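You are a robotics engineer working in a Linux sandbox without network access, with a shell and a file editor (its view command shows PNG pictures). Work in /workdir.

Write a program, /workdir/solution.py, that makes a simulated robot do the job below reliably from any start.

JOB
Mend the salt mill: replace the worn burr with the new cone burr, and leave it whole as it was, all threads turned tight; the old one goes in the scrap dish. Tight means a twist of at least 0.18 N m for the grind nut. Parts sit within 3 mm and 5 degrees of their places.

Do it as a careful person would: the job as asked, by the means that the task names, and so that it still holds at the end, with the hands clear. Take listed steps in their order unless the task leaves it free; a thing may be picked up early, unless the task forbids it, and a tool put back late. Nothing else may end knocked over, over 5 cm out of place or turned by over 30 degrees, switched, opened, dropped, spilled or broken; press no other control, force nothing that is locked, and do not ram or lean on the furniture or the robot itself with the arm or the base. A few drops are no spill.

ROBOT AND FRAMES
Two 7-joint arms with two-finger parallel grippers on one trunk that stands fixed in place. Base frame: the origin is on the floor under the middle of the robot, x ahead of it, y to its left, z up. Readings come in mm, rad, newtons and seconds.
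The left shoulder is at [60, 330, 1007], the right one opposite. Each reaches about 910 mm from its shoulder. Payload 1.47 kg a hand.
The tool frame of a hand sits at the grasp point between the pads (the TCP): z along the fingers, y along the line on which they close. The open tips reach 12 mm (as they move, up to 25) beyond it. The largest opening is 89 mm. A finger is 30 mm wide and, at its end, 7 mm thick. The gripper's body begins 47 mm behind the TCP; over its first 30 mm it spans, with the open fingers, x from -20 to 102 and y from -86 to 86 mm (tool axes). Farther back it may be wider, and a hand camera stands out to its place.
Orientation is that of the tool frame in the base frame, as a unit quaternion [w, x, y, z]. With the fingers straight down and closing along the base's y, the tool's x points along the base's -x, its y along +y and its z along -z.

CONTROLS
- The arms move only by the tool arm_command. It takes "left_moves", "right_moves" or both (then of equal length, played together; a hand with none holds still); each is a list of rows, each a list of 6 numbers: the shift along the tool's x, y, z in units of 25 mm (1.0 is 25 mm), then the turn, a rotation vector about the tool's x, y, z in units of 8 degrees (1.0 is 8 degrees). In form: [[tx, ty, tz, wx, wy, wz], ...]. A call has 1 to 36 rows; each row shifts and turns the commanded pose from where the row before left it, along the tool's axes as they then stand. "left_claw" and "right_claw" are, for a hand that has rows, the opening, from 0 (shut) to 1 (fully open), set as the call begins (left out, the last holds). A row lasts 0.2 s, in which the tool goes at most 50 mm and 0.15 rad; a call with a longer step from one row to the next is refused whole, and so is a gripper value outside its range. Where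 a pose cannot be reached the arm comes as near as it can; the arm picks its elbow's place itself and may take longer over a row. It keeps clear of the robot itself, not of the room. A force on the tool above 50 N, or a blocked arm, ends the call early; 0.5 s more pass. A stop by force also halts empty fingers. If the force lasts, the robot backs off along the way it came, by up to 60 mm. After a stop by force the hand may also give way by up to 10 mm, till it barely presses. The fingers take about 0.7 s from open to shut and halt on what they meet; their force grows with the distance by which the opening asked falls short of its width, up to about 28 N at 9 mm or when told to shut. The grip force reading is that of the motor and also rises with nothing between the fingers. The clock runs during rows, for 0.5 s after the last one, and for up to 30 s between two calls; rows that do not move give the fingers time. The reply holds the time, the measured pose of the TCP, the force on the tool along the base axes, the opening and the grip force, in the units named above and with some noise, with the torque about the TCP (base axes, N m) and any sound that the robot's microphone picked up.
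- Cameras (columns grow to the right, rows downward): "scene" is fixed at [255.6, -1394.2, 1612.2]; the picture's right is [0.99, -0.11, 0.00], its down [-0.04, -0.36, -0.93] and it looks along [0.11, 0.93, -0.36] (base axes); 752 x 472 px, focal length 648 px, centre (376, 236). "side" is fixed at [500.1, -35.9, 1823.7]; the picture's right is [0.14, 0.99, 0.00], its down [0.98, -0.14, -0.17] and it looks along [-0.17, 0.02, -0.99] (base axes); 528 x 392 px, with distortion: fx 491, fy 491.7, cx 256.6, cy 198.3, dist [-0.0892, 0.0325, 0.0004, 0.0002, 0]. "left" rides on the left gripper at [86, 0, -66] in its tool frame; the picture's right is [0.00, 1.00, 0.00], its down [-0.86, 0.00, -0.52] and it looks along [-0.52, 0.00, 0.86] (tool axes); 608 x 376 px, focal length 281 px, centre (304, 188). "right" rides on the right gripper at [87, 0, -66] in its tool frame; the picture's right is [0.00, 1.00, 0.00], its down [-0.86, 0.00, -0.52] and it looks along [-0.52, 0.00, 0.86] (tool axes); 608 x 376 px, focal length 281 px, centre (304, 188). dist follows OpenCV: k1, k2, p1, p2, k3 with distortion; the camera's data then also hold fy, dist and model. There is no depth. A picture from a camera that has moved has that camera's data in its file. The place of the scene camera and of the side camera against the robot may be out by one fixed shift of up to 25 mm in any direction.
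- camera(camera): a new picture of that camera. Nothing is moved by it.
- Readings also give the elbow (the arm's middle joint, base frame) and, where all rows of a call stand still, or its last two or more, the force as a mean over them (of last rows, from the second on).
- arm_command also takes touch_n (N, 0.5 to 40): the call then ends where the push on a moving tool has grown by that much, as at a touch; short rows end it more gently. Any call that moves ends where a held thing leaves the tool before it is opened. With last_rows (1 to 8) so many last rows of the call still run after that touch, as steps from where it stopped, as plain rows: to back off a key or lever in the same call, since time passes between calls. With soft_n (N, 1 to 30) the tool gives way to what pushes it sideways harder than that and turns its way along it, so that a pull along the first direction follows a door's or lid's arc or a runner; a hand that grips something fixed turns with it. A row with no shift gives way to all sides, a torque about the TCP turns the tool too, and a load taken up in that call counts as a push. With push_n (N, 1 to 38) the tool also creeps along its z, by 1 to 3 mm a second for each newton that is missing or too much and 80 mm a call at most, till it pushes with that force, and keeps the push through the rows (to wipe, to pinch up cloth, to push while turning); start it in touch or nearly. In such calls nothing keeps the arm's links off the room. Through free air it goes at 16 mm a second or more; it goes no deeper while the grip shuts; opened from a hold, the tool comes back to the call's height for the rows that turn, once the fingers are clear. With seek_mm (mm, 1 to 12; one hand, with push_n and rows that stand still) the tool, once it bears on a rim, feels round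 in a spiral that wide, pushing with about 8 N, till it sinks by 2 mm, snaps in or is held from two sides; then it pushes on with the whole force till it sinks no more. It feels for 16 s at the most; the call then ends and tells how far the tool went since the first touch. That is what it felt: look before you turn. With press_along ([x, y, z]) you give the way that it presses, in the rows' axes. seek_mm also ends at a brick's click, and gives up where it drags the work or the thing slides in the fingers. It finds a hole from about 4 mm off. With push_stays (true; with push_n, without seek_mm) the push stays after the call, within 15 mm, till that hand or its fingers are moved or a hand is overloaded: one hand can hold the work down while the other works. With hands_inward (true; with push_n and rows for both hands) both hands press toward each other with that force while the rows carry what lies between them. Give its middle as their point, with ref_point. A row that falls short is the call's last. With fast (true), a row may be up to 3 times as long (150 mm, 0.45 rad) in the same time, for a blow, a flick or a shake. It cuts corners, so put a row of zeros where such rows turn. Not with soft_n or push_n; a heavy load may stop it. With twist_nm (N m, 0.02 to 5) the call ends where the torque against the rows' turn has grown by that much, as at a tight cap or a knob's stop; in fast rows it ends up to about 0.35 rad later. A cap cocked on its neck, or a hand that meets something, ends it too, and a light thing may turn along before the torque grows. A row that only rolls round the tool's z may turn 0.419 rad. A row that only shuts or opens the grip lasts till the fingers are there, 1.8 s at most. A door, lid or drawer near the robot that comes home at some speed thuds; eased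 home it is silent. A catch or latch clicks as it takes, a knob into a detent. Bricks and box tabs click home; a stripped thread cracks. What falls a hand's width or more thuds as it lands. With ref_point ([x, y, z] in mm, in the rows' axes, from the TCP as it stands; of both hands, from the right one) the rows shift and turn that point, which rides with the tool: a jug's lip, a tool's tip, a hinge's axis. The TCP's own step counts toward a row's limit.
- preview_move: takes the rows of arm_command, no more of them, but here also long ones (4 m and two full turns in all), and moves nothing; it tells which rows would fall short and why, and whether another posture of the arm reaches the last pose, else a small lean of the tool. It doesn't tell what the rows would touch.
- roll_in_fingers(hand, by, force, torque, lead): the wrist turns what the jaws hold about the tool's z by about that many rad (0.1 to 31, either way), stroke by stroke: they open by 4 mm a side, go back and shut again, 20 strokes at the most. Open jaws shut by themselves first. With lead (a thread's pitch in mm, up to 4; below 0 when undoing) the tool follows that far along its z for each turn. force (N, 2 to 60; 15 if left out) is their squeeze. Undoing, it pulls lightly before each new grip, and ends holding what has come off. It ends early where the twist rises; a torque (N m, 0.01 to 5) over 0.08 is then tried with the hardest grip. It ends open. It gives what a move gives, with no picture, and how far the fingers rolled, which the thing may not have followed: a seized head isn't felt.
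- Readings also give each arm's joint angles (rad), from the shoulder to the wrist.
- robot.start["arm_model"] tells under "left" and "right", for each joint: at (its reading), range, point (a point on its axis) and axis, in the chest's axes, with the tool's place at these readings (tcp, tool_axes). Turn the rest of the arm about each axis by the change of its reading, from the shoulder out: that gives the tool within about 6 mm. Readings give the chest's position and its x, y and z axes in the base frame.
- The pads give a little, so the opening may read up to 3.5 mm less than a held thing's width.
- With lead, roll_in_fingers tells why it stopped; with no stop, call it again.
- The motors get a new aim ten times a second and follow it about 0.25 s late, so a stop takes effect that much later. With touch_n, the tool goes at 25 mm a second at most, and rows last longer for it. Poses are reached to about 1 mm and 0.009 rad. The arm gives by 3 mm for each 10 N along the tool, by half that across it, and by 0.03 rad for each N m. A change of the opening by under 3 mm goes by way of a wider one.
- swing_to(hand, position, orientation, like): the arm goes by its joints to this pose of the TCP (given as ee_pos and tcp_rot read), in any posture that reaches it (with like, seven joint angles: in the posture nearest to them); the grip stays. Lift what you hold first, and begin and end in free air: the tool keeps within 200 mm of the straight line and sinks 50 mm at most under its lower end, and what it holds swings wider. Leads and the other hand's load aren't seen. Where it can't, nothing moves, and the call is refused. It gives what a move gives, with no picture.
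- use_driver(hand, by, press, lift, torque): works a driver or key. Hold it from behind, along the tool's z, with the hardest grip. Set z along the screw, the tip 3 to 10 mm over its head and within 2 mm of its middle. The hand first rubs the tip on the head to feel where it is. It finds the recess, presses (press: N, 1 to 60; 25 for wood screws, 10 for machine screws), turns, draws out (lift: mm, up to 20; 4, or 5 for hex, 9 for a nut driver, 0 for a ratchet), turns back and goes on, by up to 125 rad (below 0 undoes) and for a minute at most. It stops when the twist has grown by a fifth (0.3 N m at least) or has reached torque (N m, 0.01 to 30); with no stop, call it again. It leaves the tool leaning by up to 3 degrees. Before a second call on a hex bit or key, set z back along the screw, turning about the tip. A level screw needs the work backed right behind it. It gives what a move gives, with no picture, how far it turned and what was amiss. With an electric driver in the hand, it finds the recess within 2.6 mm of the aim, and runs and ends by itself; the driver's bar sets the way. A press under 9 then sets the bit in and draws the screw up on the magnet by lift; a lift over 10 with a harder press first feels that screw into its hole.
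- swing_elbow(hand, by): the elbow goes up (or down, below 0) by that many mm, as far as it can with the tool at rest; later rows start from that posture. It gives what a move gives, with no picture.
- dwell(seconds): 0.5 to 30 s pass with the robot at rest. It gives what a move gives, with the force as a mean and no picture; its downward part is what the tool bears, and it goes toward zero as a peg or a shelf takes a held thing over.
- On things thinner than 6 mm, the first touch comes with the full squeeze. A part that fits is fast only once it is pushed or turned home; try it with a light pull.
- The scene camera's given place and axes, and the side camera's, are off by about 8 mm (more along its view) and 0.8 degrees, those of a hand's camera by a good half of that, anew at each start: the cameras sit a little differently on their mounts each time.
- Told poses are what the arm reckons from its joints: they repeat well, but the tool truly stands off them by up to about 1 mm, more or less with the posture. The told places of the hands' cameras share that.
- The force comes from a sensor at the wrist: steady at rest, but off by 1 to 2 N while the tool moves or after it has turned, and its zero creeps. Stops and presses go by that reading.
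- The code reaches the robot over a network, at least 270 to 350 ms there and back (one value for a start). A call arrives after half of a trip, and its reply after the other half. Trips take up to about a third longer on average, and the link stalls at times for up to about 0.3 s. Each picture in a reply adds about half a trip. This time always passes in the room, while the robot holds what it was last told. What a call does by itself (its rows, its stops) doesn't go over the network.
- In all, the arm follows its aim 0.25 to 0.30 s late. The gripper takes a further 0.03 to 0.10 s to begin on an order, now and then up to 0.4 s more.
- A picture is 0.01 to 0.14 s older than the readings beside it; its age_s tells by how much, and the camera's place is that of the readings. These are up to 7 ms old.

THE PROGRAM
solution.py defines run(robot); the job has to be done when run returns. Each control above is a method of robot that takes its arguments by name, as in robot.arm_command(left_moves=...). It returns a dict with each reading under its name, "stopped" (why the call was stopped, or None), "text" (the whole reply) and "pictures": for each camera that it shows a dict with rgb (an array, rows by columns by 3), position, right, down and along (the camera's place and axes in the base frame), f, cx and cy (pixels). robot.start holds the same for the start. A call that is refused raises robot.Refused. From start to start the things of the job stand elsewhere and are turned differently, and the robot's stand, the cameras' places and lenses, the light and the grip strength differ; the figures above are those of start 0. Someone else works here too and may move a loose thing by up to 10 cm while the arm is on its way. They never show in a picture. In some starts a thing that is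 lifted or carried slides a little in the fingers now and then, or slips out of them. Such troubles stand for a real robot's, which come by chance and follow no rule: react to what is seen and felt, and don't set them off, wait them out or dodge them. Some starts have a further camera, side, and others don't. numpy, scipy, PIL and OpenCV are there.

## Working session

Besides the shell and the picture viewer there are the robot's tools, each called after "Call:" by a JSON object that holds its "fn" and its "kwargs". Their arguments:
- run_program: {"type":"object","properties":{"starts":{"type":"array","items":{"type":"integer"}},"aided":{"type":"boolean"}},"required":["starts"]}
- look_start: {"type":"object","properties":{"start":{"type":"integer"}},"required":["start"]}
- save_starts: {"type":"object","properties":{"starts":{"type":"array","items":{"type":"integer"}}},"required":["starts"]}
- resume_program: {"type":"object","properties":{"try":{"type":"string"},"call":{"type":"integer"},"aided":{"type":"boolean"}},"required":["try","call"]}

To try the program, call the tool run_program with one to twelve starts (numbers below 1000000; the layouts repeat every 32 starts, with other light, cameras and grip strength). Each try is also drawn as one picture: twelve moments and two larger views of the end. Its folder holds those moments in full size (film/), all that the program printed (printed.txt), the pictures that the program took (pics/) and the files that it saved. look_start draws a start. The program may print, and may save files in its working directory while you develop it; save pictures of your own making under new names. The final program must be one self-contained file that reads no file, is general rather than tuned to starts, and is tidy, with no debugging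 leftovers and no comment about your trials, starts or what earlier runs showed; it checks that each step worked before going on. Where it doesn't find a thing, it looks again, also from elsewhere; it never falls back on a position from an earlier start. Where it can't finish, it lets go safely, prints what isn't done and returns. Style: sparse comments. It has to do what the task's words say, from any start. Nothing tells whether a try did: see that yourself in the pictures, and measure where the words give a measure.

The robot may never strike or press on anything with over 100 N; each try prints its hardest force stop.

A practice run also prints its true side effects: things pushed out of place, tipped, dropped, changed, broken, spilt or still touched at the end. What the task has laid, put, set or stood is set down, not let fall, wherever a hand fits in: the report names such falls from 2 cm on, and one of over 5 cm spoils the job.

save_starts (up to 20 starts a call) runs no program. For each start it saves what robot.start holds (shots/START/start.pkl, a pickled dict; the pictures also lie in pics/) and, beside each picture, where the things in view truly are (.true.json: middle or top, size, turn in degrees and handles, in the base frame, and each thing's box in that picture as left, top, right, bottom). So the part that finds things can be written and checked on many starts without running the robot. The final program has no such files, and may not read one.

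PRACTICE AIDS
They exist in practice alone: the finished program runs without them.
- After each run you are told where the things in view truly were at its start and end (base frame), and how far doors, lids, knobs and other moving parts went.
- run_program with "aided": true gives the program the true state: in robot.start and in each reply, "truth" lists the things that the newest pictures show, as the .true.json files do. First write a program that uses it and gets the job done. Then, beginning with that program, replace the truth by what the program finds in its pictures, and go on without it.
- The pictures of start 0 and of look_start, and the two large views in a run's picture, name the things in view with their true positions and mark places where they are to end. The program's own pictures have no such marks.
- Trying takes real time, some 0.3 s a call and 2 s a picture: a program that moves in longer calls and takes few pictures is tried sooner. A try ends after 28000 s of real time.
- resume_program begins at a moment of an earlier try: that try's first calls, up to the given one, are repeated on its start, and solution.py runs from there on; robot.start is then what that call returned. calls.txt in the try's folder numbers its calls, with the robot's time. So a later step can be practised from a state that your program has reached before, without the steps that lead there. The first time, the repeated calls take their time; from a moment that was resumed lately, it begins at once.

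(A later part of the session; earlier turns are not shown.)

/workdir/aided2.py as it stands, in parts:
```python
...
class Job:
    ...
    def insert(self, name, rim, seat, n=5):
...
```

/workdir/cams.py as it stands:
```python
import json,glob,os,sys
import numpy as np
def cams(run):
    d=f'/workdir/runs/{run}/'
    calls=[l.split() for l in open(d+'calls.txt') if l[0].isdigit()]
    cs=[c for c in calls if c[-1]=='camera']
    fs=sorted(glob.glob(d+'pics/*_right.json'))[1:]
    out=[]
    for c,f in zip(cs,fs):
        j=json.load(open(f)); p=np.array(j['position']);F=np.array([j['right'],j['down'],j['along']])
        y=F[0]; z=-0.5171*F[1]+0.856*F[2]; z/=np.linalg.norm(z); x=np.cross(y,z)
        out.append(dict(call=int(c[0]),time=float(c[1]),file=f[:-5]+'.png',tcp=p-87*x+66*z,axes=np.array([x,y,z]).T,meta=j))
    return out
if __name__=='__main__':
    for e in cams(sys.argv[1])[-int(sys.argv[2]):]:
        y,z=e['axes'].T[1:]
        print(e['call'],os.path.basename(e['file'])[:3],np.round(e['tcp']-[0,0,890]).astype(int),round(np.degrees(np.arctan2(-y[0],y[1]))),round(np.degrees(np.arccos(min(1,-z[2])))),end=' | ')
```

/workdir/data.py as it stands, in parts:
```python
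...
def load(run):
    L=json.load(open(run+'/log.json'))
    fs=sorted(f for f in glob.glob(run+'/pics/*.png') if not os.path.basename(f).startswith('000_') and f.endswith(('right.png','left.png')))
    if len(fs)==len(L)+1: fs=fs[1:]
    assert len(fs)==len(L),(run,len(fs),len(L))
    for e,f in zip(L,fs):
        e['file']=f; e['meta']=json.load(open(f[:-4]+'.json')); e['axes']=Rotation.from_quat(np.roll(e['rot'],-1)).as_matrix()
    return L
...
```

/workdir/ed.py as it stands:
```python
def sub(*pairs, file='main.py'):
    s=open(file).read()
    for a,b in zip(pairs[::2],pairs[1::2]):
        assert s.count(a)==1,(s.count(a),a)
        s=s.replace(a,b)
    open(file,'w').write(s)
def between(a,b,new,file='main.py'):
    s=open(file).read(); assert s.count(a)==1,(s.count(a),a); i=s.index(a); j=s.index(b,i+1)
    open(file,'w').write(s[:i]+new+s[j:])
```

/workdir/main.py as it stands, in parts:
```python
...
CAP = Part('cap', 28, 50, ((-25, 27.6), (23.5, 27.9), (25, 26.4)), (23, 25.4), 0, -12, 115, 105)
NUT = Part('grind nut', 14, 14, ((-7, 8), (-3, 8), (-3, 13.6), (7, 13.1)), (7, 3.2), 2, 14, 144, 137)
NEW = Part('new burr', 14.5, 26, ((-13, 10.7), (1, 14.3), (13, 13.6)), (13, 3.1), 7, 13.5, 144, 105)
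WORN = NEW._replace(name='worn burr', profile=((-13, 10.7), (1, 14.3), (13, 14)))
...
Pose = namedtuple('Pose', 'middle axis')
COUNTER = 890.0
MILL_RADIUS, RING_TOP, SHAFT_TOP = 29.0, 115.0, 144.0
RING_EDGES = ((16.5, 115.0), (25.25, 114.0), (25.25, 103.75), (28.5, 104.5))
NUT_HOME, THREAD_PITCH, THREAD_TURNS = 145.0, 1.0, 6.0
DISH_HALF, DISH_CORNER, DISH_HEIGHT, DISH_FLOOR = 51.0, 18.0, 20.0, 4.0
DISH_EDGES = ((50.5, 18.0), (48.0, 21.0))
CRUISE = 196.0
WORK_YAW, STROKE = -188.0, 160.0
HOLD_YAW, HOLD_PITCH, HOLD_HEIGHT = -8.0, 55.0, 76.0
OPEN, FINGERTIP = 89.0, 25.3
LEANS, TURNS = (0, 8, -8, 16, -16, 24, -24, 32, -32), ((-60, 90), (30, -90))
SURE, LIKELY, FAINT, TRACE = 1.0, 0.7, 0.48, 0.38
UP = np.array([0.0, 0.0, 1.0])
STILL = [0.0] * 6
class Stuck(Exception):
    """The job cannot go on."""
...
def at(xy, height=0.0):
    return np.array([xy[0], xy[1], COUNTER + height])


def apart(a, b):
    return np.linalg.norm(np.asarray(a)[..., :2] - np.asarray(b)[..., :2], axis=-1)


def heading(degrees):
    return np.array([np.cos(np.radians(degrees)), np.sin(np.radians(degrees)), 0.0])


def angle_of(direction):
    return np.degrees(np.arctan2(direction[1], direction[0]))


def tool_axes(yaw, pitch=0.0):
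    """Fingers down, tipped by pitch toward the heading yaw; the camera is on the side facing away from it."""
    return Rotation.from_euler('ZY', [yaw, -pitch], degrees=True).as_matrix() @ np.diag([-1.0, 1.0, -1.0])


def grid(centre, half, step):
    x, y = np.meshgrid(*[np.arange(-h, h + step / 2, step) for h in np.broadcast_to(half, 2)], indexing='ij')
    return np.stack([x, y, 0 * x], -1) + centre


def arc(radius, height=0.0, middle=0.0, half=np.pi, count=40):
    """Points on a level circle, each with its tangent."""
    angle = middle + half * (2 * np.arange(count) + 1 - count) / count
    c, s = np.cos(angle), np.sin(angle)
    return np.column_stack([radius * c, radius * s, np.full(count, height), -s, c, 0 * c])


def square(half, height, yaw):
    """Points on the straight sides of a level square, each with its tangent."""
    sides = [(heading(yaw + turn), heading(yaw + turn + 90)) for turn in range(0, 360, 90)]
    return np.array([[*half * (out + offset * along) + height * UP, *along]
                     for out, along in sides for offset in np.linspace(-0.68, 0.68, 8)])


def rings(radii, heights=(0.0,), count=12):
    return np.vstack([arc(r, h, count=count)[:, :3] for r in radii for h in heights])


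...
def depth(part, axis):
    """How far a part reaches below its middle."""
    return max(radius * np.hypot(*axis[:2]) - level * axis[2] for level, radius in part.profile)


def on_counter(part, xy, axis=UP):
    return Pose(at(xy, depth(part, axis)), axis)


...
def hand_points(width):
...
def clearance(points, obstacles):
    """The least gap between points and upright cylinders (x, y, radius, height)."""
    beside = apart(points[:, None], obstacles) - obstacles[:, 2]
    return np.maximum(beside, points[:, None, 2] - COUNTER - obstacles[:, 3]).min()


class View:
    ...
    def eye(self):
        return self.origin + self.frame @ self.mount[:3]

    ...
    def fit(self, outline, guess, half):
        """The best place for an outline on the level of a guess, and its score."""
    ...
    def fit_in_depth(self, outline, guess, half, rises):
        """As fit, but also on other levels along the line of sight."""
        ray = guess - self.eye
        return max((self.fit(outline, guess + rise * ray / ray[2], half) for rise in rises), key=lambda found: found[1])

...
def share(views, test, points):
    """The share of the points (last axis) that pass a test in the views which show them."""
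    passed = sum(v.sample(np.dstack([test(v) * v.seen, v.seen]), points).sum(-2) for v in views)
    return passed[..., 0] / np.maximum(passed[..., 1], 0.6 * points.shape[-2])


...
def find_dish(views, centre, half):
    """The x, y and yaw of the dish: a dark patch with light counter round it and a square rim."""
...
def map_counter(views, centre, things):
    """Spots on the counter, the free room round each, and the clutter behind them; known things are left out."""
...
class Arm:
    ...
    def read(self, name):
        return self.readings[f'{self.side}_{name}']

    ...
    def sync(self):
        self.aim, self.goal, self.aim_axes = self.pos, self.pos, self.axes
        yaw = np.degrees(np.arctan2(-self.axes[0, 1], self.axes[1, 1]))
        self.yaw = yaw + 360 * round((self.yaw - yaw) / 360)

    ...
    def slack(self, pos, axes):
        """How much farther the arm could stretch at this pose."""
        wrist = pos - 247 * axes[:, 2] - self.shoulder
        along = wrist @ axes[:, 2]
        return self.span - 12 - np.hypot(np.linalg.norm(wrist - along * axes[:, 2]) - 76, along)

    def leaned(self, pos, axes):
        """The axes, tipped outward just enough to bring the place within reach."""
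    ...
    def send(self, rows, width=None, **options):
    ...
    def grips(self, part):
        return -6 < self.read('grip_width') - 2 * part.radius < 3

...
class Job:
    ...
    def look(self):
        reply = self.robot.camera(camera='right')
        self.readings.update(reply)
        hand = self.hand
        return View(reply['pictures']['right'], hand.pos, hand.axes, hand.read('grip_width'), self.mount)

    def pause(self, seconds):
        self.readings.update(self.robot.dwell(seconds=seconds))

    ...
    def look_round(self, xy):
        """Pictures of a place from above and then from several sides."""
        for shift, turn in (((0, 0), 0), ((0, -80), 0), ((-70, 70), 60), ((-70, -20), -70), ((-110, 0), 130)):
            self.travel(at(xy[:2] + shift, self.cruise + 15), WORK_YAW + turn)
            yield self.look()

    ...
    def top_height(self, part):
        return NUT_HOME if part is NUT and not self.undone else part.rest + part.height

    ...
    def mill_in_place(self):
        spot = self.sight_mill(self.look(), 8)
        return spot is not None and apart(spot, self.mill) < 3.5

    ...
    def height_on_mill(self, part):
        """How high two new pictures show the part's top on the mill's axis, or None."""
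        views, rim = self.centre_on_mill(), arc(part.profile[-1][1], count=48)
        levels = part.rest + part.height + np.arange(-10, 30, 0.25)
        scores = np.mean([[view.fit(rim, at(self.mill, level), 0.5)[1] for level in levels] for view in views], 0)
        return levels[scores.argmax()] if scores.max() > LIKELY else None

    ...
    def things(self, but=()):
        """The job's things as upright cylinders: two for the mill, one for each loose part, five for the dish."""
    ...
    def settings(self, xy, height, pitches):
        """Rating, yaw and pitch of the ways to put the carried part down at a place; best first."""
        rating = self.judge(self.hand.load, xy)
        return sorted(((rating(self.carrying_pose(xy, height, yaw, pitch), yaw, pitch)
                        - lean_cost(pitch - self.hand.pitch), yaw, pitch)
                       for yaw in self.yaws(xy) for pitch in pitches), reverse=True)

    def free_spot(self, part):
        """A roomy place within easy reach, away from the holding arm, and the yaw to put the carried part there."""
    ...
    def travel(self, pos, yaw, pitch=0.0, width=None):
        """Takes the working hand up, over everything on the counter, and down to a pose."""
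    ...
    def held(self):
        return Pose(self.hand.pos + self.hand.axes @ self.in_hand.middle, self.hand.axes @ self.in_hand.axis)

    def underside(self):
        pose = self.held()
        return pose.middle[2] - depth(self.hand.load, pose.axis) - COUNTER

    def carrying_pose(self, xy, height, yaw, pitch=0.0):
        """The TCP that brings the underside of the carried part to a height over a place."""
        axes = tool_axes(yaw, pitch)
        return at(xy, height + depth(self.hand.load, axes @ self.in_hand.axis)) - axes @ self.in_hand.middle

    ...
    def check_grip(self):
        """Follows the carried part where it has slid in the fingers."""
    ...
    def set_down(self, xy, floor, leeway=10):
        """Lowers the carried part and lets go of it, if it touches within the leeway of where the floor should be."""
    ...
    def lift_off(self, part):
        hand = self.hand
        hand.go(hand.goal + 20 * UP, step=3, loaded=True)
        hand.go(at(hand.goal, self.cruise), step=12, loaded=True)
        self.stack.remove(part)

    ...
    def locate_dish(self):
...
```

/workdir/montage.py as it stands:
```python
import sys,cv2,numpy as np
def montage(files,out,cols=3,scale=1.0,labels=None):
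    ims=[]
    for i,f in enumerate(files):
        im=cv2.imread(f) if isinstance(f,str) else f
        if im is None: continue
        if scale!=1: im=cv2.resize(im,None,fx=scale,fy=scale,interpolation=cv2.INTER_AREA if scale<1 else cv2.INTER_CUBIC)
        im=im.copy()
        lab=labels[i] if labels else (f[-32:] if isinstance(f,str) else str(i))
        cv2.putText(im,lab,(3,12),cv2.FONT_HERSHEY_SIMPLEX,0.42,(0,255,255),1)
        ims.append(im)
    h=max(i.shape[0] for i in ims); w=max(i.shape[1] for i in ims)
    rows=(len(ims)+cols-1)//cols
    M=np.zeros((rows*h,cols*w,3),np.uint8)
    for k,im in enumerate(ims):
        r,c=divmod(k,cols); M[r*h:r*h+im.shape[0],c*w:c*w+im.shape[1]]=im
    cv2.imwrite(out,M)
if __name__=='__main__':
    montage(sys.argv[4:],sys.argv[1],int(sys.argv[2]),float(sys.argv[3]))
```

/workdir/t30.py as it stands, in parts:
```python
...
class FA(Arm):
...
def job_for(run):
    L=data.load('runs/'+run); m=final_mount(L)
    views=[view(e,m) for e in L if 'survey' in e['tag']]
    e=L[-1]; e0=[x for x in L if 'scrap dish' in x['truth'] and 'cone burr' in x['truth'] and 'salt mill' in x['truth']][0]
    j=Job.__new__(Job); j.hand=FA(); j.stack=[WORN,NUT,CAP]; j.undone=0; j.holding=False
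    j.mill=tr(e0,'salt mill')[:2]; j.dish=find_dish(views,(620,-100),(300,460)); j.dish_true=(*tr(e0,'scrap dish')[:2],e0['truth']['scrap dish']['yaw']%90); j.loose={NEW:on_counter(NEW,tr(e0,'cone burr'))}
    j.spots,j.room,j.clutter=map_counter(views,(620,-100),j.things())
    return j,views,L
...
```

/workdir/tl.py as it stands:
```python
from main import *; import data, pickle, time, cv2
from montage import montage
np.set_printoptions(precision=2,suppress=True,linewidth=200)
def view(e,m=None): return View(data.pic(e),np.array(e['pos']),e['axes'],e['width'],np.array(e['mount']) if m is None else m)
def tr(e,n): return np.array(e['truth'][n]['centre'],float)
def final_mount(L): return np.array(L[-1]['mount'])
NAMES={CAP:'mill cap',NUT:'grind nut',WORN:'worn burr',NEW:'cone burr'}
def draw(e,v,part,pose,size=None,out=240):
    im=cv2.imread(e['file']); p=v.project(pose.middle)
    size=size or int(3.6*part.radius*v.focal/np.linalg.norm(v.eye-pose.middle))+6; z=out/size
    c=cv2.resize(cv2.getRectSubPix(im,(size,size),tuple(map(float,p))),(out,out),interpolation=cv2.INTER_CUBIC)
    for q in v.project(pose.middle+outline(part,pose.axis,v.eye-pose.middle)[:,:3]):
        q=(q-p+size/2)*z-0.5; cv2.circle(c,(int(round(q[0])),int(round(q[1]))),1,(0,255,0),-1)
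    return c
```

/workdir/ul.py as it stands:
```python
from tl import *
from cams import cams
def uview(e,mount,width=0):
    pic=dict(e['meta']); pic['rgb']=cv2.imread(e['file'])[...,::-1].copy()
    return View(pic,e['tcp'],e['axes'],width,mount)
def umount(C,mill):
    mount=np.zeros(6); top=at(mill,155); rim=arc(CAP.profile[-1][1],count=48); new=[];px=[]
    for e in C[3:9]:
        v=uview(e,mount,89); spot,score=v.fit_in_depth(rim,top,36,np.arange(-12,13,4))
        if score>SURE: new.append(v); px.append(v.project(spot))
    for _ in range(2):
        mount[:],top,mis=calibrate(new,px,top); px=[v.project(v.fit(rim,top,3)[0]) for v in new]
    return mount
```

```bash
cd /workdir && grep -h -o "MOVED \(scrap dish\|salt mill\|mill cap\|grind nut\|cone burr\|worn burr\)" runs/0[23]*/dev.txt | sort | uniq -c; grep -H "MOVED scrap dish\|MOVED salt mill" runs/0*/dev.txt | cut -c1-130 | head; cat > t40.py <<'E'
from tl import *
from ul import uview, umount
from cams import cams
import glob,re
# low view over the dish in unaided runs: rim fit
for run,(x,y,yaw,mx,my) in {'046_start92':(541,98,171,564,-56),'046_start93':(648,14,114,648,-151),'046_start94':(638,117,-5,572,-107),'046_start95':(600,15,46,520,-169),'046_start96':(506,-131,116,488,19),'046_start97':(465,178,129,522,-60),'046_start98':(589,56,-76,579,-196),'046_start99':(560,130,-90,493,-111),'046_start100':(596,163,-106,655,-146),'046_start101':(616,30,-91,645,-245),'046_start102':(483,121,-102,491,-187),'046_start103':(596,119,-123,583,-148),'049_start104':(591,43,110,555,-135),'049_start105':(475,100,-95,472,-67),'049_start106':(553,110,-126,567,-67),'049_start107':(608,-30,-65,582,-149),'049_start108':(594,-6,-119,542,-132),'049_start110':(608,-33,24,607,-246),'049_start111':(512,167,-65,517,-112),'049_start113':(558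,93,-128,609,-82)}.items():
    C=cams(run); m=umount(C if run!='046_start92' else C[9:],(mx,my))
    e=[e for e in C if apart(e['tcp'],(x,y))<25 and e['tcp'][2]<990][0]
    v=uview(e,m,28); out=[]
    for dx,dy,dyaw in ((0,0,1.5),(40,0,0),(0,40,0),(-40,0,0),(0,-40,0),(60,60,0)):
        rim=np.vstack([square(*edge,yaw+dyaw) for edge in DISH_EDGES])
        spot,score=v.fit(rim,at((x+dx,y+dy)),10); out.append(round(float(score),2))
        if not dx and not dy: err=np.round(spot[:2]-(x,y),1)
    print(run[-8:],out,err,round(float(share([v],black,at((x,y),4)+rings([30,38]))),2))
E
python3 t40.py
```

```text
     13 MOVED cone burr
     13 MOVED grind nut
     21 MOVED mill cap
      4 MOVED salt mill
      9 MOVED worn burr
runs/024_start17/dev.txt:[576] MOVED salt mill [609.0, -83.0, 962.0] [616.0, -47.0, 966.0] tilt 28
runs/024_start17/dev.txt:[579] MOVED salt mill [616.0, -47.0, 966.0] [629.0, 16.0, 918.0] tilt 91
runs/029_start16/dev.txt:[363] MOVED salt mill [632.0, -217.0, 963.0] [633.0, -213.0, 964.0] tilt 5
runs/029_start16/dev.txt:[367] MOVED salt mill [633.0, -213.0, 964.0] [630.0, -218.0, 962.0] tilt 0
runs/045_start72/dev.txt:[967] MOVED salt mill [555.0, -135.0, 962.0] [556.0, -130.0, 962.0] tilt 0
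_start92 [0.99, 0.51, 0.42, 0.71, 0.35, 0.0] [ 4.1 -0.3] 0.74
_start93 [0.98, 0.3, 0.28, 0.21, 0.16, 0.06] [-0.4  0.8] 0.82
_start94 [1.08, 0.53, 0.77, 0.49, 0.45, 0.01] [-1.  -0.1] 0.63
_start95 [1.05, 0.23, 0.13, 0.08, 0.07, 0.64] [-0.9  0. ] 0.81
_start96 [1.05, 0.33, 0.16, 0.22, 0.19, 0.08] [ 0.2 -0.1] 0.81
_start97 [1.25, 0.27, 0.15, 0.22, 0.09, 0.47] [-0.1 -0.4] 0.74
_start98 [1.0, 0.58, 0.21, 0.6, 0.22, 0.04] [ 0.9 -0. ] 0.71
_start99 [0.94, 0.43, 0.7, 0.48, 0.29, -0.0] [2.3 0.5] 0.65
start100 [1.28, 0.47, 0.68, 0.47, 0.7, 0.18] [-0.3 -0.7] 0.58
start101 [1.01, 0.53, 0.28, 0.68, 0.3, 0.48] [4.4 1.3] 0.66
start102 [0.93, 0.58, 0.43, 0.65, 0.3, -0.03] [ 0.4 -0.5] 0.79
start103 [1.12, 0.15, 0.14, 0.22, 0.12, 0.37] [-0.8  1. ] 0.61
start104 [1.08, 0.82, 0.23, 0.46, 0.19, 0.03] [ 1.4 -0.6] 0.83
start105 [1.02, 0.51, 0.38, 0.65, 0.4, 0.11] [3.5 1.3] 0.67
start106 [1.13, 0.14, 0.21, 0.17, 0.11, 0.5] [-0.4 -1.2] 0.74
start107 [1.21, 0.17, 0.29, 0.22, 0.15, 0.11] [0.3 1. ] 0.82
start108 [1.04, 0.18, 0.21, 0.19, 0.27, 0.31] [-0.4 -1.4] 0.67
start110 [1.01, 0.2, 0.2, 0.27, 0.19, 0.07] [-0.6 -0.7] 0.8
start111 [1.05, 0.22, 0.22, 0.32, 0.16, 0.2] [-1.  -0.9] 0.79
start113 [1.09, 0.16, 0.18, 0.23, 0.14, 0.34] [ 0.6 -0.6] 0.73
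```

```bash
cd /workdir && cat > e12.py <<'E'
from ed import sub, between
sub("CRUISE = 196.0\n", "CRUISE, LOW = 196.0, 40.0\n")
sub('''def rings(radii,''', '''def rings(radii,''')
between('def square(half, height, yaw):', 'def rings(', '''def dish_rim(yaw):
    """Points on the straight sides of the dish's edges, each with its tangent."""
    sides = [(heading(yaw + turn), heading(yaw + turn + 90)) for turn in range(0, 360, 90)]
    return np.array([[*half * (out + offset * along) + height * UP, *along] for half, height in DISH_EDGES
                     for out, along in sides for offset in np.linspace(-0.68, 0.68, 8)])


''')
sub("    rims = [np.vstack([square(*edge, yaw) for edge in DISH_EDGES]) for yaw in yaws]\n", "    rims = [dish_rim(yaw) for yaw in yaws]\n")
sub('''    return np.maximum(beside, points[:, None, 2] - COUNTER - obstacles[:, 3]).min()
''', '''    return np.maximum(beside, points[:, None, 2] - COUNTER - obstacles[:, 3]).min(initial=np.inf)


def rise(points, obstacles):
    """How far points must go up to pass over upright cylinders, with a margin and a steep ramp round each."""
    beside = apart(points[:, None], obstacles) - obstacles[:, 2]
    return (COUNTER + obstacles[:, 3] + 5 - 2 * np.maximum(beside - 18, 0) - points[:, None, 2]).max()
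''')
sub('''    def fit_in_depth(self, outline, guess, half, rises):''', '''    def fit_in_depth(self, outline, guess, half, levels):''',
    '''        return max((self.fit(outline, guess + rise * ray / ray[2], half) for rise in rises), key=lambda found: found[1])''',
    '''        return max((self.fit(outline, guess + up * ray / ray[2], half) for up in levels), key=lambda found: found[1])''',
    '''        rise = sense * THREAD_PITCH * STROKE / 360
        return hand.go(hand.goal + rise * UP,''', '''        lead = sense * THREAD_PITCH * STROKE / 360
        return hand.go(hand.goal + lead * UP,''')
sub("    spots = grid(at(centre), (350, 480), 5.0)\n", "    spots = grid(at(centre), (350, 580), 5.0)\n",
    "map_counter(views, centre, self.things())", "map_counter(views, (620, -200), self.things())",
    "        for y in (100, -100, -300):\n", "        for y in (100, -100, -300, -500):\n")
between("        if reply['stopped']:\n            self.sync()\n        if self.load", "        if not loaded and not options:", '''        dropped = self.load and ('left the tool' in (reply['stopped'] or '') or not self.grips(self.load))
        if reply['stopped'] or dropped:
            self.sync()
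        if dropped:
            raise Dropped
        return reply

    def rows_to(self, pos, yaw, pitch, step):
        """The rows of a straight move from the aim, which goes along."""
        start, change = np.array([self.yaw, self.pitch]), np.array([yaw - self.yaw, pitch - self.pitch])
        distance = np.linalg.norm(pos - self.aim)
        rolling = distance < 2 and pitch == 0 == self.pitch and self.slack(pos, tool_axes(0)) > 0
        count = int(np.ceil(max(distance / step, np.linalg.norm(change) / (22 if rolling else 7), 1)))
        rows, origin = [], self.aim
        for t in np.arange(1, count + 1) / count:
            place = origin + t * (pos - origin)
            axes = self.leaned(place, tool_axes(*start + t * change))
            turn = Rotation.from_matrix(self.aim_axes.T @ axes).as_rotvec()
            limit = 0.41 if rolling and np.linalg.norm(turn[:2]) < 1e-4 else 0.145
            pieces = int(np.linalg.norm(turn) / limit) + 1
            for _ in range(pieces):
                rows.append([*self.aim_axes.T @ (place - self.aim) / pieces / 25, *np.degrees(turn) / pieces / 8])
                self.aim_axes = self.aim_axes @ Rotation.from_rotvec(turn / pieces).as_matrix()
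            self.aim, self.aim_axes = place, axes
        self.goal, self.yaw, self.pitch = pos, yaw, pitch
        return rows

    def go(self, pos=None, yaw=None, pitch=None, width=None, step=35, via=(), wait=0, rest=0, loaded=False, **options):
        """Moves in straight lines, between rows of standing still. In free air a small miss is made up next time."""
        pos = self.goal if pos is None else np.array(pos, float)
        yaw, pitch = self.yaw if yaw is None else yaw, self.pitch if pitch is None else pitch
        rows = [row for pose in (*via, (pos, yaw, pitch)) for row in self.rows_to(*pose, step)]
        rows = [STILL] * wait + rows + [STILL] * rest
        for first in range(0, len(rows), 36):
            reply = self.send(rows[first:first + 36], width, **options)
            if reply['stopped']:
                if 'left the tool' in reply['stopped']:
                    return self.go(pos, yaw, pitch, width, step, **options)
                if not options:
                    raise Stuck(f'the {self.side} arm was stopped on its way')
                return reply
''')
sub('''        obstacles = np.vstack([self.things(but=[part]), self.clutter])
        obstacles = obstacles[apart(obstacles, xy) < max(330, apart(self.mill, xy) + 1)]
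''', '''        things, clutter = self.things(but=[part]), self.clutter[apart(self.clutter, xy) < 330]
''', '''            gap = clearance(points @ axes.T + tcp, obstacles) - 2
''', '''            placed = points @ axes.T + tcp
            gap = clearance(placed, clutter)
            # The clutter's height is a generous guess: reaching into it is a last resort, but not ruled out.
            gap = min(gap if gap > -4 else -4 - 0.01 * rise(placed, clutter), clearance(placed, things)) - 2
''')
sub("self.spots = self.room = self.clutter = None", "self.spots, self.room, self.clutter = None, None, np.zeros((0, 4))")
sub('''            hand.go(pos, step=25)

''', '''            if clearance(hand_points(hand.read('grip_width')) @ hand.axes.T + pos, self.clutter) > 0:
                hand.go(pos, step=25)
            elif hand.go(pos, step=5, touch_n=4)['stopped']:
                raise Stuck('something is in the way of the hand')

    def carry(self, pos, yaw, pitch=0.0):
        """Takes the held part to a pose, no higher than what is on the way asks for, so that it cannot fall far."""
        hand, holder, part = self.hand, self.holder, self.hand.load
        slid = rings([part.radius + 3], [FINGERTIP + 2 * depth(part, self.held().axis)])
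        points = np.vstack([hand_points(2 * part.radius)[::2], slid + self.in_hand.middle * (1, 1, 0)])
        other = hand_points(2 * MILL_RADIUS)[::5] @ holder.axes.T + holder.pos
        obstacles = np.vstack([self.things(), self.clutter, np.insert(other - at((0, 0), -10), 2, 12, axis=1)])
        count, via = int(max(apart(hand.goal, pos) / 20, abs(yaw - hand.yaw) / 14)) + 2, []
        for x, y, *angles in np.linspace([*hand.goal[:2], hand.yaw, hand.pitch], [*pos[:2], yaw, pitch], count):
            near = obstacles[apart(obstacles, (x, y)) < max(260, apart(self.mill, (x, y)) + 1)]
            needed = max(rise(points @ hand.leaned(at((x, y), height), tool_axes(*angles)).T + at((x, y)), near)
                         for height in (LOW, CRUISE))
            lowest = self.carrying_pose((x, y), LOW, *angles)[2] - COUNTER
            via.append((at((x, y), np.clip(needed, lowest, self.cruise)), *angles))
        hand.go(pos, yaw, pitch, via=via)
        if not hand.arrived:
            self.travel(pos, yaw, pitch)

''')
sub("self.travel(self.carrying_pose(xy, 56, yaw, hand.pitch), yaw, hand.pitch)", "self.carry(self.carrying_pose(xy, LOW, yaw, hand.pitch), yaw, hand.pitch)")
between("    def lift_off(self, part):", "    def remove_cap", '''    def lift_off(self, part):
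        """Raises a part on the mill until it is all but clear of the shaft."""
        self.hand.go(self.hand.goal + max(SHAFT_TOP - 4 - self.underside(), 0) * UP, step=3, loaded=True)
        self.stack.remove(part)

''')
sub('''        views = []
        for view in self.look_round(self.dish):
            views.append(view)
            found = find_dish(views, self.dish, 200)
            if found is not None:
                self.dish = found
                return view
''', '''        views = []
        for view in self.look_round(self.dish):
            views.append(view)
            found = find_dish(views, self.dish, 200)
            if found is not None:
                self.dish = found
                return
''')
sub('''        for _ in range(4):
            self.locate_dish()
            _, yaw, pitch = self.settings(self.dish, DISH_HEIGHT, LEANS)[0]
            self.travel(self.carrying_pose(self.dish, DISH_HEIGHT + 25, yaw, pitch), yaw, pitch)
            below = at(self.dish, DISH_FLOOR) + rings([30, 38])
            if share([self.look()], black, below) > 0.4 and self.set_down(self.dish, DISH_FLOOR):
                break
            self.pause(2)
''', '''        for _ in range(4):
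            _, yaw, pitch = self.settings(self.dish, DISH_HEIGHT, LEANS)[0]
            self.carry(self.carrying_pose(self.dish, DISH_HEIGHT + 25, yaw, pitch), yaw, pitch)
            if self.dish_below() and self.set_down(self.dish, DISH_FLOOR):
                break
            self.pause(2)
            self.locate_dish()
''', '''    def worn_burr_in_dish(self):
''', '''    def dish_below(self):
        view = self.look()
        return (view.fit(dish_rim(self.dish[2]), at(self.dish), 10)[1] > LIKELY
                and share([view], black, at(self.dish, DISH_FLOOR) + rings([30, 38])) > 0.4)

    def worn_burr_in_dish(self):
''')
sub("        self.travel(at(self.mill, self.cruise), WORK_YAW)\n        view = self.check_grip()", "        self.carry(at(self.mill, self.cruise), WORK_YAW)\n        view = self.check_grip()")
E
python3 e12.py && awk 'length>120{print FILENAME": "FNR}' main.py; python3 -c "import main"; grep -n "square(" *.py | grep -v main_v | grep -v elbow | head
```

```text
e12.py:4:between('def square(half, height, yaw):', 'def rings(', '''def dish_rim(yaw):
e12.py:12:sub("    rims = [np.vstack([square(*edge, yaw) for edge in DISH_EDGES]) for yaw in yaws]\n", "    rims = [dish_rim(yaw) for yaw in yaws]\n")
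solution.py:86:def square(half, height, yaw):
solution.py:323:    rims = [np.vstack([square(*edge, yaw) for edge in DISH_EDGES]) for yaw in yaws]
t40.py:11:        rim=np.vstack([square(*edge,yaw+dyaw) for edge in DISH_EDGES])
t8.py:2:def square(angle,half=50,h=20,n=12,ext=34):
t8.py:16:                S.append([v.match(square(o['yaw'],h,0),c+Z[:,None]*UP) for h in Hs])
t9.py:15:            F.append(max((lambda s:(s.max(),g[s.argmax()]))(v.match(np.vstack([square(a,50.5,18,8),square(a,48,21,8)]),g)) for a in np.arange(0,90,3)) if 0 else max(((lambda s:(s.max(),g[s.argmax()]))(v.match(np.vstack([square(a,50.5,18,8),square(a,48,21,8)]),g)) for a in np.arange(0,90,3)),key=lambda t:t[0]))
```

```bash
cd /workdir && cat > e13.py <<'E'
from ed import sub, between
sub('''    beside = apart(points[:, None], obstacles) - obstacles[:, 2]
    return (COUNTER + obstacles[:, 3] + 5 - 2 * np.maximum(beside - 18, 0) - points[:, None, 2]).max()
''', '''    ramps = obstacles[:, 3] + 5 - 2 * np.maximum(apart(points[:, None], obstacles) - obstacles[:, 2] - 18, 0)
    return (COUNTER + ramps - points[:, None, 2]).max(initial=-np.inf)
''', "near = obstacles[apart(obstacles, (x, y)) < max(260, apart(self.mill, (x, y)) + 1)]", "near = obstacles[apart(obstacles, (x, y)) < 280]",
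"def map_counter(views, centre, things):", "def map_counter(views, things):",
"    spots = grid(at(centre), (350, 580), 5.0)\n", "    spots = grid(at((620, -200)), (350, 580), 5.0)\n",
"map_counter(views, (620, -200), self.things())", "map_counter(views, self.things())")
between("        if CAP in self.stack:\n            edges = arc(CAP.profile", "    def mill_in_place", '''        if CAP in self.stack:
            outlines = [arc(CAP.profile[-1][1], self.top_height(CAP) + gap, count=48) for gap in (0, 5, 10)]
        else:
            toward = np.radians(angle_of(view.eye[:2] - self.mill))
            outlines = [np.vstack([arc(*edge, toward, 1.75, 30) for edge in RING_EDGES])]
        spot, score = max((view.fit(edges, at(self.mill), half) for edges in outlines), key=lambda found: found[1])
        return spot[:2] if score > LIKELY else None

''')
sub('''        self.stack = [other for other in self.stack if other is not part]
        if apart(fell_at, self.mill) < 15 and self.height_on_mill(part) is not None:
            self.stack.append(part)
            return
        self.loose[part] = on_counter(part, fell_at)
''', '''        self.stack = [other for other in self.stack if other is not part] + [part]
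        if apart(fell_at, self.mill) < 15 and (self.mill_in_place() if part is CAP else self.height_on_mill(part)):
            return
        self.stack.remove(part)
        self.loose[part] = on_counter(part, fell_at)
''')
E
python3 e13.py && sed -i 's/map_counter(views,(620,-100),j.things())/map_counter(views,j.things())/' t30.py && cat > t41.py <<'E'
from t30 import *
import time
j,views,L=job_for('038_start31')
st=pickle.load(open('shots/6/start.pkl','rb'))
class R: start=st
class H:
    pos=at(j.mill,HOLD_HEIGHT)-8*heading(HOLD_YAW); axes=tool_axes(HOLD_YAW,HOLD_PITCH)
class H2:
    pos=at((330,380),260); axes=tool_axes(0)
h=j.hand
def go(pos,yaw,pitch,via=()):
    print('  ',' '.join(f"{apart(p,j.mill):.0f}:{p[2]-COUNTER:.0f}" for p,*_ in via),'end',round(pos[2]-COUNTER))
h.go=go; FA.arrived=True; FA.axes=tool_axes(WORK_YAW)
print(j.mill,j.dish,j.loose)
for part,holder,z,inz in ((CAP,H,178,13),(NUT,H,169,21),(WORN,H2,180,26.5)):
    j.holder=holder; j.holding=holder is H; j.stack.remove(part); h.load=part; h.goal=at(j.mill,z); h.yaw=WORK_YAW; h.pitch=0; j.in_hand=Pose(inz*UP,-UP)
    t=time.process_time(); xy,yaw=j.free_spot(part) if part is not WORN else (j.dish[:2],j.settings(j.dish,20,LEANS)[0][1]); t1=time.process_time()
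    print(part.name,xy,yaw); j.carry(j.carrying_pose(xy,LOW,yaw),yaw); print('   cpu',round(t1-t,2),round(time.process_time()-t1,2))
    if part is not WORN: j.loose[part]=on_counter(part,xy)
for part,inz in ((NEW,26.5),(NUT,21),(CAP,13)):
    p=j.loose.pop(part); h.load=part; h.goal=p.middle+inz*UP; j.in_hand=Pose(inz*UP,-UP); print(part.name); j.carry(at(j.mill,j.cruise),WORK_YAW)
E
python3 t41.py
```

```text
[ 520. -169.] [599.   18.5  45. ] {Part(name='new burr', radius=14.5, height=26, profile=((-13, 10.7), (1, 14.3), (13, 13.6)), bore=(13, 3.1), band=7, sink=13.5, rim=144, rest=105): Pose(middle=array([ 662., -201.,  903.]), axis=array([0., 0., 1.]))}
cap [ 570. -340.] -191.1125086904499
   0:232 20:232 40:232 59:231 79:198 99:166 119:136 139:102 158:78 178:78 end 78
   cpu 0.18 0.18
grind nut [ 570. -440.] -222.1653514206866
   0:204 20:204 39:195 59:174 79:146 98:118 118:94 138:94 157:94 177:94 197:94 217:94 236:94 256:68 276:68 end 68
   cpu 0.23 0.22
worn burr [599.   18.5] -187.09740267794817
   0:205 18:205 37:205 55:195 74:158 92:121 111:84 129:80 148:80 166:80 185:80 203:80 end 80
   cpu 1.07 0.03
new burr
   146:205 127:205 109:199 91:163 73:160 55:196 36:205 18:205 0:205 end 205
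grind nut
   276:93 256:88 236:94 217:94 197:94 177:94 157:94 138:94 118:94 98:104 79:136 59:175 39:195 20:195 0:195 end 204
cap
   178:78 158:78 139:79 119:119 99:158 79:198 59:231 40:231 20:231 0:231 end 232
```

```bash
cd /workdir && cp main.py main_v8.py && cat main.py dev.py > solution.py && python3 -c "import solution" && rm -f dev.txt; cat sm.sh
```

```text
#!/bin/bash
# sm.sh RUN: trouble events and key measures of each start
for d in runs/$1_start*; do echo "== ${d##*start} $(grep -c . $d/dev.txt) $(grep "twist" $d/dev.txt | awk '{printf "%s ",$3}')"; grep "SLID\|MOVED\|STOP\|RECOVER\|NOT TAKEN\|short\|OTHER\|REFUSED\|None\|TURNED\|calib False" $d/dev.txt | sed 's/grind nut/nut/g; s/array//g; s/\.0\b//g; s/  */ /g; s/stopped in row.*left the tool.*/left the tool/' | cut -c1-125 | head -${2:-7}; done
```

Call:
{"fn": "run_program", "kwargs": {"starts": [109,112,65,70,85,83,100,101,106,110], "aided": true}}

```text
start 109: the program ran to its end; ended at 94 s after 48 calls; force stops 0; side effects: none; picture: runs/050_start109/film.png
truly, at the start (base frame, mm): salt mill middle [599.0, -155.0, 962.0], turned -107.0 degrees; cone burr middle [563.0, -52.0, 903.0], turned 138.0 degrees; mill cap middle [599.0, -155.0, 1020.0], turned -107.0 degrees; scrap top [631.0, 46.0, 894.0], turned -82.0 degrees; scrap dish middle [631.0, 46.0, 900.0], turned -82.0 degrees
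truly, at the end (base frame, mm): salt mill middle [599.0, -155.0, 962.0], turned -107.0 degrees; cone burr middle [563.0, -52.0, 903.0], turned 138.0 degrees; mill cap middle [599.0, -155.0, 1020.0], turned -107.0 degrees; scrap top [631.0, 46.0, 894.0], turned -82.0 degrees
truly, parts that move: kettle switch turns from 0 (shut) to 14 (open) degrees: 0 at the start, 0 to 0 on the way, 0 at the end; kitchen scale tare button slides from 0 (shut) to 2 (open) mm: -0 at the start, -0 to -0 on the way, -0 at the end; kettle lid turns from 0 (shut) to 82 (open) degrees: -0 at the start, -0 to -0 on the way, -0 at the end; cutlery drawer slides from 0 (shut) to 420 (open) mm: 0 at the start, 0 to 0 on the way, 0 at the end
Stopped: the mill was lost from sight. Not done: take the cap off; unscrew the grind nut; put the worn burr in the scrap dish; fit the new burr; set the grind nut on; tighten the grind nut; put the cap back.

start 112: the program ran to its end; ended at 938 s after 488 calls; force stops 0; side effects: none; picture: runs/050_start112/film.png
truly, at the start (base frame, mm): salt mill middle [631.0, -219.0, 962.0], turned -160.0 degrees; cone burr middle [556.0, -161.0, 903.0], turned 66.0 degrees; mill cap middle [631.0, -219.0, 1020.0], turned -160.0 degrees; scrap top [600.0, 11.0, 894.0], turned -109.0 degrees; scrap dish middle [600.0, 11.0, 900.0], turned -109.0 degrees; teaspoon middle [720.0, -50.0, 897.0], turned -90.0 degrees
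truly, at the end (base frame, mm): salt mill middle [631.0, -218.0, 962.0], turned -160.0 degrees; cone burr middle [631.0, -218.0, 1008.0], turned -82.0 degrees; mill cap middle [631.0, -218.0, 1020.0], turned -160.0 degrees; worn burr middle [602.0, 13.0, 907.0], turned -159.0 degrees; scrap top [600.0, 11.0, 894.0], turned -109.0 degrees; kitchen scale tare button middle [754.0, -345.0, 909.0], slid to -0.0 (shut 0.0, open 2.0)
truly, parts that move: kettle switch turns from 0 (shut) to 14 (open) degrees: 0 at the start, 0 to 0 on the way, 0 at the end; kitchen scale tare button slides from 0 (shut) to 2 (open) mm: -0 at the start, -0 to -0 on the way, -0 at the end; kettle lid turns from 0 (shut) to 82 (open) degrees: -0 at the start, -0 to -0 on the way, -0 at the end; cloth drawer slides from 0 (shut) to 420 (open) mm: 0 at the start, 0 to 0 on the way, 0 at the end; store cupboard door turns from 0 (shut) to 100 (open) degrees: 0 at the start, 0 to 0 on the way, 0 at the end
Stopped: the mill was lost from sight. Not done: put the cap back.

start 65: the program ran to its end; ended at 92 s after 48 calls; force stops 0; side effects: none; picture: runs/050_start65/film.png
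truly, at the start (base frame, mm): salt mill middle [522.0, -60.0, 962.0], turned -100.0 degrees; cone burr middle [502.0, 16.0, 903.0], turned -121.0 degrees; mill cap middle [522.0, -60.0, 1020.0], turned -100.0 degrees; scrap top [465.0, 178.0, 894.0], turned 129.0 degrees; scrap dish middle [465.0, 178.0, 900.0], turned 129.0 degrees; teaspoon middle [620.0, 150.0, 897.0], turned -90.0 degrees; kitchen scale tare button middle [654.0, -145.0, 909.0], slid to -0.0 (shut 0.0, open 2.0); kettle switch middle [713.0, 113.0, 928.0], turned to 0.0 degrees (shut 0.0, open 14.0)
truly, at the end (base frame, mm): salt mill middle [522.0, -60.0, 962.0], turned -100.0 degrees; cone burr middle [502.0, 16.0, 903.0], turned -121.0 degrees; mill cap middle [522.0, -60.0, 1020.0], turned -100.0 degrees; scrap top [465.0, 178.0, 894.0], turned 129.0 degrees; scrap dish middle [465.0, 178.0, 900.0], turned 129.0 degrees; cereal bowl middle [690.0, -280.0, 921.0], turned -90.0 degrees; kitchen scale tare button middle [654.0, -145.0, 909.0], slid to -0.0 (shut 0.0, open 2.0)
truly, parts that move: kitchen scale tare button slides from 0 (shut) to 2 (open) mm: -0 at the start, -0 to -0 on the way, -0 at the end; kettle switch turns from 0 (shut) to 14 (open) degrees: 0 at the start, 0 to 0 on the way, 0 at the end; kettle lid turns from 0 (shut) to 82 (open) degrees: -0 at the start, -0 to -0 on the way, -0 at the end
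Stopped: the mill was lost from sight. Not done: take the cap off; unscrew the grind nut; put the worn burr in the scrap dish; fit the new burr; set the grind nut on; tighten the grind nut; put the cap back.

start 70: the program ran to its end; ended at 98 s after 48 calls; force stops 0; side effects: none; picture: runs/050_start70/film.png
truly, at the start (base frame, mm): salt mill middle [491.0, -188.0, 962.0], turned -45.0 degrees; cone burr middle [499.0, 15.0, 903.0], turned 9.0 degrees; mill cap middle [491.0, -188.0, 1020.0], turned -45.0 degrees; scrap top [483.0, 121.0, 894.0], turned -102.0 degrees; scrap dish middle [483.0, 121.0, 900.0], turned -102.0 degrees
truly, at the end (base frame, mm): salt mill middle [491.0, -188.0, 962.0], turned -45.0 degrees; cone burr middle [499.0, 15.0, 903.0], turned 9.0 degrees; mill cap middle [491.0, -188.0, 1020.0], turned -45.0 degrees; scrap top [483.0, 121.0, 894.0], turned -102.0 degrees; kitchen scale tare button middle [654.0, -245.0, 909.0], slid to -0.0 (shut 0.0, open 2.0); cereal bowl middle [690.0, -380.0, 921.0], turned -90.0 degrees; scrap dish middle [483.0, 121.0, 900.0], turned -102.0 degrees
truly, parts that move: kettle switch turns from 0 (shut) to 14 (open) degrees: 0 at the start, 0 to 0 on the way, 0 at the end; kettle lid turns from 0 (shut) to 82 (open) degrees: -0 at the start, -0 to -0 on the way, -0 at the end; kitchen scale tare button slides from 0 (shut) to 2 (open) mm: -0 at the start, -0 to -0 on the way, -0 at the end; cutlery drawer slides from 0 (shut) to 420 (open) mm: 0 at the start, 0 to 0 on the way, 0 at the end
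Stopped: the mill was lost from sight. Not done: take the cap off; unscrew the grind nut; put the worn burr in the scrap dish; fit the new burr; set the grind nut on; tighten the grind nut; put the cap back.

start 85: the program ran to its end; ended at 895 s after 445 calls; force stops 0; side effects: none; picture: runs/050_start85/film.png
truly, at the start (base frame, mm): salt mill middle [494.0, -196.0, 962.0], turned -64.0 degrees; cone burr middle [601.0, -184.0, 903.0], turned 58.0 degrees; mill cap middle [494.0, -196.0, 1020.0], turned -64.0 degrees; scrap top [556.0, -36.0, 894.0], turned 10.0 degrees; scrap dish middle [556.0, -36.0, 900.0], turned 10.0 degrees
truly, at the end (base frame, mm): salt mill middle [492.0, -195.0, 962.0], turned -64.0 degrees; cone burr middle [492.0, -196.0, 1008.0], turned 91.0 degrees; mill cap middle [492.0, -195.0, 1020.0], turned -65.0 degrees; worn burr middle [555.0, -34.0, 907.0], turned -65.0 degrees; scrap top [556.0, -36.0, 894.0], turned 10.0 degrees; kitchen scale tare button middle [704.0, -345.0, 909.0], slid to -0.0 (shut 0.0, open 2.0); cereal bowl middle [740.0, -480.0, 921.0], turned -90.0 degrees; scrap dish middle [556.0, -36.0, 900.0], turned 10.0 degrees
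truly, parts that move: kettle switch turns from 0 (shut) to 14 (open) degrees: 0 at the start, 0 to 0 on the way, 0 at the end; kettle lid turns from 0 (shut) to 82 (open) degrees: -0 at the start, -0 to -0 on the way, -0 at the end; kitchen scale tare button slides from 0 (shut) to 2 (open) mm: -0 at the start, -0 to -0 on the way, -0 at the end; cutlery drawer slides from 0 (shut) to 420 (open) mm: 0 at the start, 0 to 0 on the way, 0 at the end; cloth drawer slides from 0 (shut) to 420 (open) mm: 0 at the start, 0 to 0 on the way, 0 at the end; store cupboard door turns from 0 (shut) to 100 (open) degrees: 0 at the start, 0 to 0 on the way, 0 at the end
The mill is mended.

start 83: the program ran to its end; ended at 657 s after 346 calls; force stops 0; side effects: none; picture: runs/050_start83/film.png
truly, at the start (base frame, mm): salt mill middle [576.0, -21.0, 962.0], turned -98.0 degrees; cone burr middle [693.0, 72.0, 903.0], turned 6.0 degrees; mill cap middle [576.0, -21.0, 1020.0], turned -98.0 degrees; scrap top [581.0, 148.0, 894.0], turned -177.0 degrees; scrap dish middle [581.0, 148.0, 900.0], turned -177.0 degrees
truly, at the end (base frame, mm): salt mill middle [577.0, -20.0, 962.0], turned -99.0 degrees; cone burr middle [577.0, -21.0, 1008.0], turned -57.0 degrees; mill cap middle [577.0, -20.0, 1020.0], turned -98.0 degrees; worn burr middle [580.0, 148.0, 907.0], turned -88.0 degrees; scrap top [581.0, 148.0, 894.0], turned -177.0 degrees; scrap dish middle [581.0, 148.0, 900.0], turned -177.0 degrees
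truly, parts that move: kitchen scale tare button slides from 0 (shut) to 2 (open) mm: -0 at the start, -0 to -0 on the way, -0 at the end; kettle switch turns from 0 (shut) to 14 (open) degrees: 0 at the start, 0 to 0 on the way, 0 at the end; kettle lid turns from 0 (shut) to 82 (open) degrees: -0 at the start, -0 to -0 on the way, -0 at the end; cutlery drawer slides from 0 (shut) to 420 (open) mm: 0 at the start, 0 to 0 on the way, 0 at the end; cloth drawer slides from 0 (shut) to 420 (open) mm: 0 at the start, 0 to 0 on the way, 0 at the end; store cupboard door turns from 0 (shut) to 100 (open) degrees: 0 at the start, 0 to 0 on the way, 0 at the end
The mill is mended.

start 100: the program ran to its end; ended at 92 s after 48 calls; force stops 0; side effects: none; picture: runs/050_start100/film.png
truly, at the start (base frame, mm): salt mill middle [655.0, -146.0, 962.0], turned -60.0 degrees; cone burr middle [682.0, 64.0, 903.0], turned 164.0 degrees; mill cap middle [655.0, -146.0, 1020.0], turned -60.0 degrees; scrap top [596.0, 163.0, 894.0], turned -106.0 degrees
truly, at the end (base frame, mm): salt mill middle [655.0, -146.0, 962.0], turned -60.0 degrees; cone burr middle [682.0, 64.0, 903.0], turned 164.0 degrees; mill cap middle [655.0, -146.0, 1020.0], turned -60.0 degrees; scrap top [596.0, 163.0, 894.0], turned -106.0 degrees; scrap dish middle [596.0, 163.0, 900.0], turned -106.0 degrees
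truly, parts that move: kitchen scale tare button slides from 0 (shut) to 2 (open) mm: -0 at the start, -0 to -0 on the way, -0 at the end; kettle switch turns from 0 (shut) to 14 (open) degrees: 0 at the start, 0 to 0 on the way, 0 at the end; kettle lid turns from 0 (shut) to 82 (open) degrees: -0 at the start, -0 to -0 on the way, -0 at the end; cutlery drawer slides from 0 (shut) to 420 (open) mm: 0 at the start, 0 to 0 on the way, 0 at the end
Stopped: the mill was lost from sight. Not done: take the cap off; unscrew the grind nut; put the worn burr in the scrap dish; fit the new burr; set the grind nut on; tighten the grind nut; put the cap back.

start 101: the program ran to its end; ended at 93 s after 48 calls; force stops 0; side effects: none; picture: runs/050_start101/film.png
truly, at the start (base frame, mm): salt mill middle [645.0, -245.0, 962.0], turned -29.0 degrees; cone burr middle [635.0, -147.0, 903.0], turned 179.0 degrees; mill cap middle [645.0, -245.0, 1020.0], turned -29.0 degrees; scrap top [616.0, 30.0, 894.0], turned -91.0 degrees
truly, at the end (base frame, mm): salt mill middle [645.0, -245.0, 962.0], turned -29.0 degrees; cone burr middle [635.0, -147.0, 903.0], turned 179.0 degrees; mill cap middle [645.0, -245.0, 1020.0], turned -29.0 degrees; scrap top [616.0, 30.0, 894.0], turned -91.0 degrees
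truly, parts that move: kitchen scale tare button slides from 0 (shut) to 2 (open) mm: -0 at the start, -0 to -0 on the way, -0 at the end; kettle switch turns from 0 (shut) to 14 (open) degrees: 0 at the start, 0 to 0 on the way, 0 at the end; kettle lid turns from 0 (shut) to 82 (open) degrees: -0 at the start, -0 to -0 on the way, -0 at the end; cutlery drawer slides from 0 (shut) to 420 (open) mm: 0 at the start, 0 to 0 on the way, 0 at the end
Stopped: the mill was lost from sight. Not done: take the cap off; unscrew the grind nut; put the worn burr in the scrap dish; fit the new burr; set the grind nut on; tighten the grind nut; put the cap back.

start 106: the program ran to its end; ended at 94 s after 48 calls; force stops 0; side effects: none; picture: runs/050_start106/film.png
truly, at the start (base frame, mm): salt mill middle [567.0, -67.0, 962.0], turned -86.0 degrees; cone burr middle [448.0, 44.0, 903.0], turned 112.0 degrees; mill cap middle [567.0, -67.0, 1020.0], turned -86.0 degrees; scrap top [553.0, 110.0, 894.0], turned -126.0 degrees
truly, at the end (base frame, mm): salt mill middle [567.0, -67.0, 962.0], turned -86.0 degrees; cone burr middle [448.0, 44.0, 903.0], turned 112.0 degrees; mill cap middle [567.0, -67.0, 1020.0], turned -86.0 degrees; scrap top [553.0, 110.0, 894.0], turned -126.0 degrees; kitchen scale tare button middle [704.0, -245.0, 909.0], slid to -0.0 (shut 0.0, open 2.0); cereal bowl middle [740.0, -380.0, 921.0], turned -90.0 degrees; scrap dish middle [553.0, 110.0, 900.0], turned -126.0 degrees
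truly, parts that move: kettle switch turns from 0 (shut) to 14 (open) degrees: 0 at the start, 0 to 0 on the way, 0 at the end; kettle lid turns from 0 (shut) to 82 (open) degrees: -0 at the start, -0 to -0 on the way, -0 at the end; kitchen scale tare button slides from 0 (shut) to 2 (open) mm: -0 at the start, -0 to -0 on the way, -0 at the end; cutlery drawer slides from 0 (shut) to 420 (open) mm: 0 at the start, 0 to 0 on the way, 0 at the end
Stopped: the mill was lost from sight. Not done: take the cap off; unscrew the grind nut; put the worn burr in the scrap dish; fit the new burr; set the grind nut on; tighten the grind nut; put the cap back.

start 110: the program ran to its end; ended at 702 s after 369 calls; force stops 0; side effects: none; picture: runs/050_start110/film.png
truly, at the start (base frame, mm): salt mill middle [607.0, -246.0, 962.0], turned -121.0 degrees; cone burr middle [720.0, -55.0, 903.0], turned -43.0 degrees; mill cap middle [607.0, -246.0, 1020.0], turned -121.0 degrees; scrap top [608.0, -33.0, 894.0], turned 24.0 degrees; scrap dish middle [608.0, -33.0, 900.0], turned 24.0 degrees; teaspoon middle [770.0, 0.0, 897.0], turned -90.0 degrees
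truly, at the end (base frame, mm): salt mill middle [607.0, -246.0, 962.0], turned -122.0 degrees; cone burr middle [608.0, -246.0, 1008.0], turned -45.0 degrees; mill cap middle [607.0, -246.0, 1020.0], turned -122.0 degrees; worn burr middle [607.0, -31.0, 907.0], turned -125.0 degrees; scrap top [608.0, -33.0, 894.0], turned 24.0 degrees
truly, parts that move: kitchen scale tare button slides from 0 (shut) to 2 (open) mm: -0 at the start, -0 to -0 on the way, -0 at the end; kettle switch turns from 0 (shut) to 14 (open) degrees: 0 at the start, 0 to 0 on the way, 0 at the end; kettle lid turns from 0 (shut) to 82 (open) degrees: -0 at the start, -0 to -0 on the way, -0 at the end; cutlery drawer slides from 0 (shut) to 420 (open) mm: 0 at the start, 0 to 0 on the way, 0 at the end; cloth drawer slides from 0 (shut) to 420 (open) mm: 0 at the start, 0 to 0 on the way, 0 at the end; store cupboard door turns from 0 (shut) to 100 (open) degrees: 0 at the start, 0 to 0 on the way, 0 at the end
The mill is mended.
```

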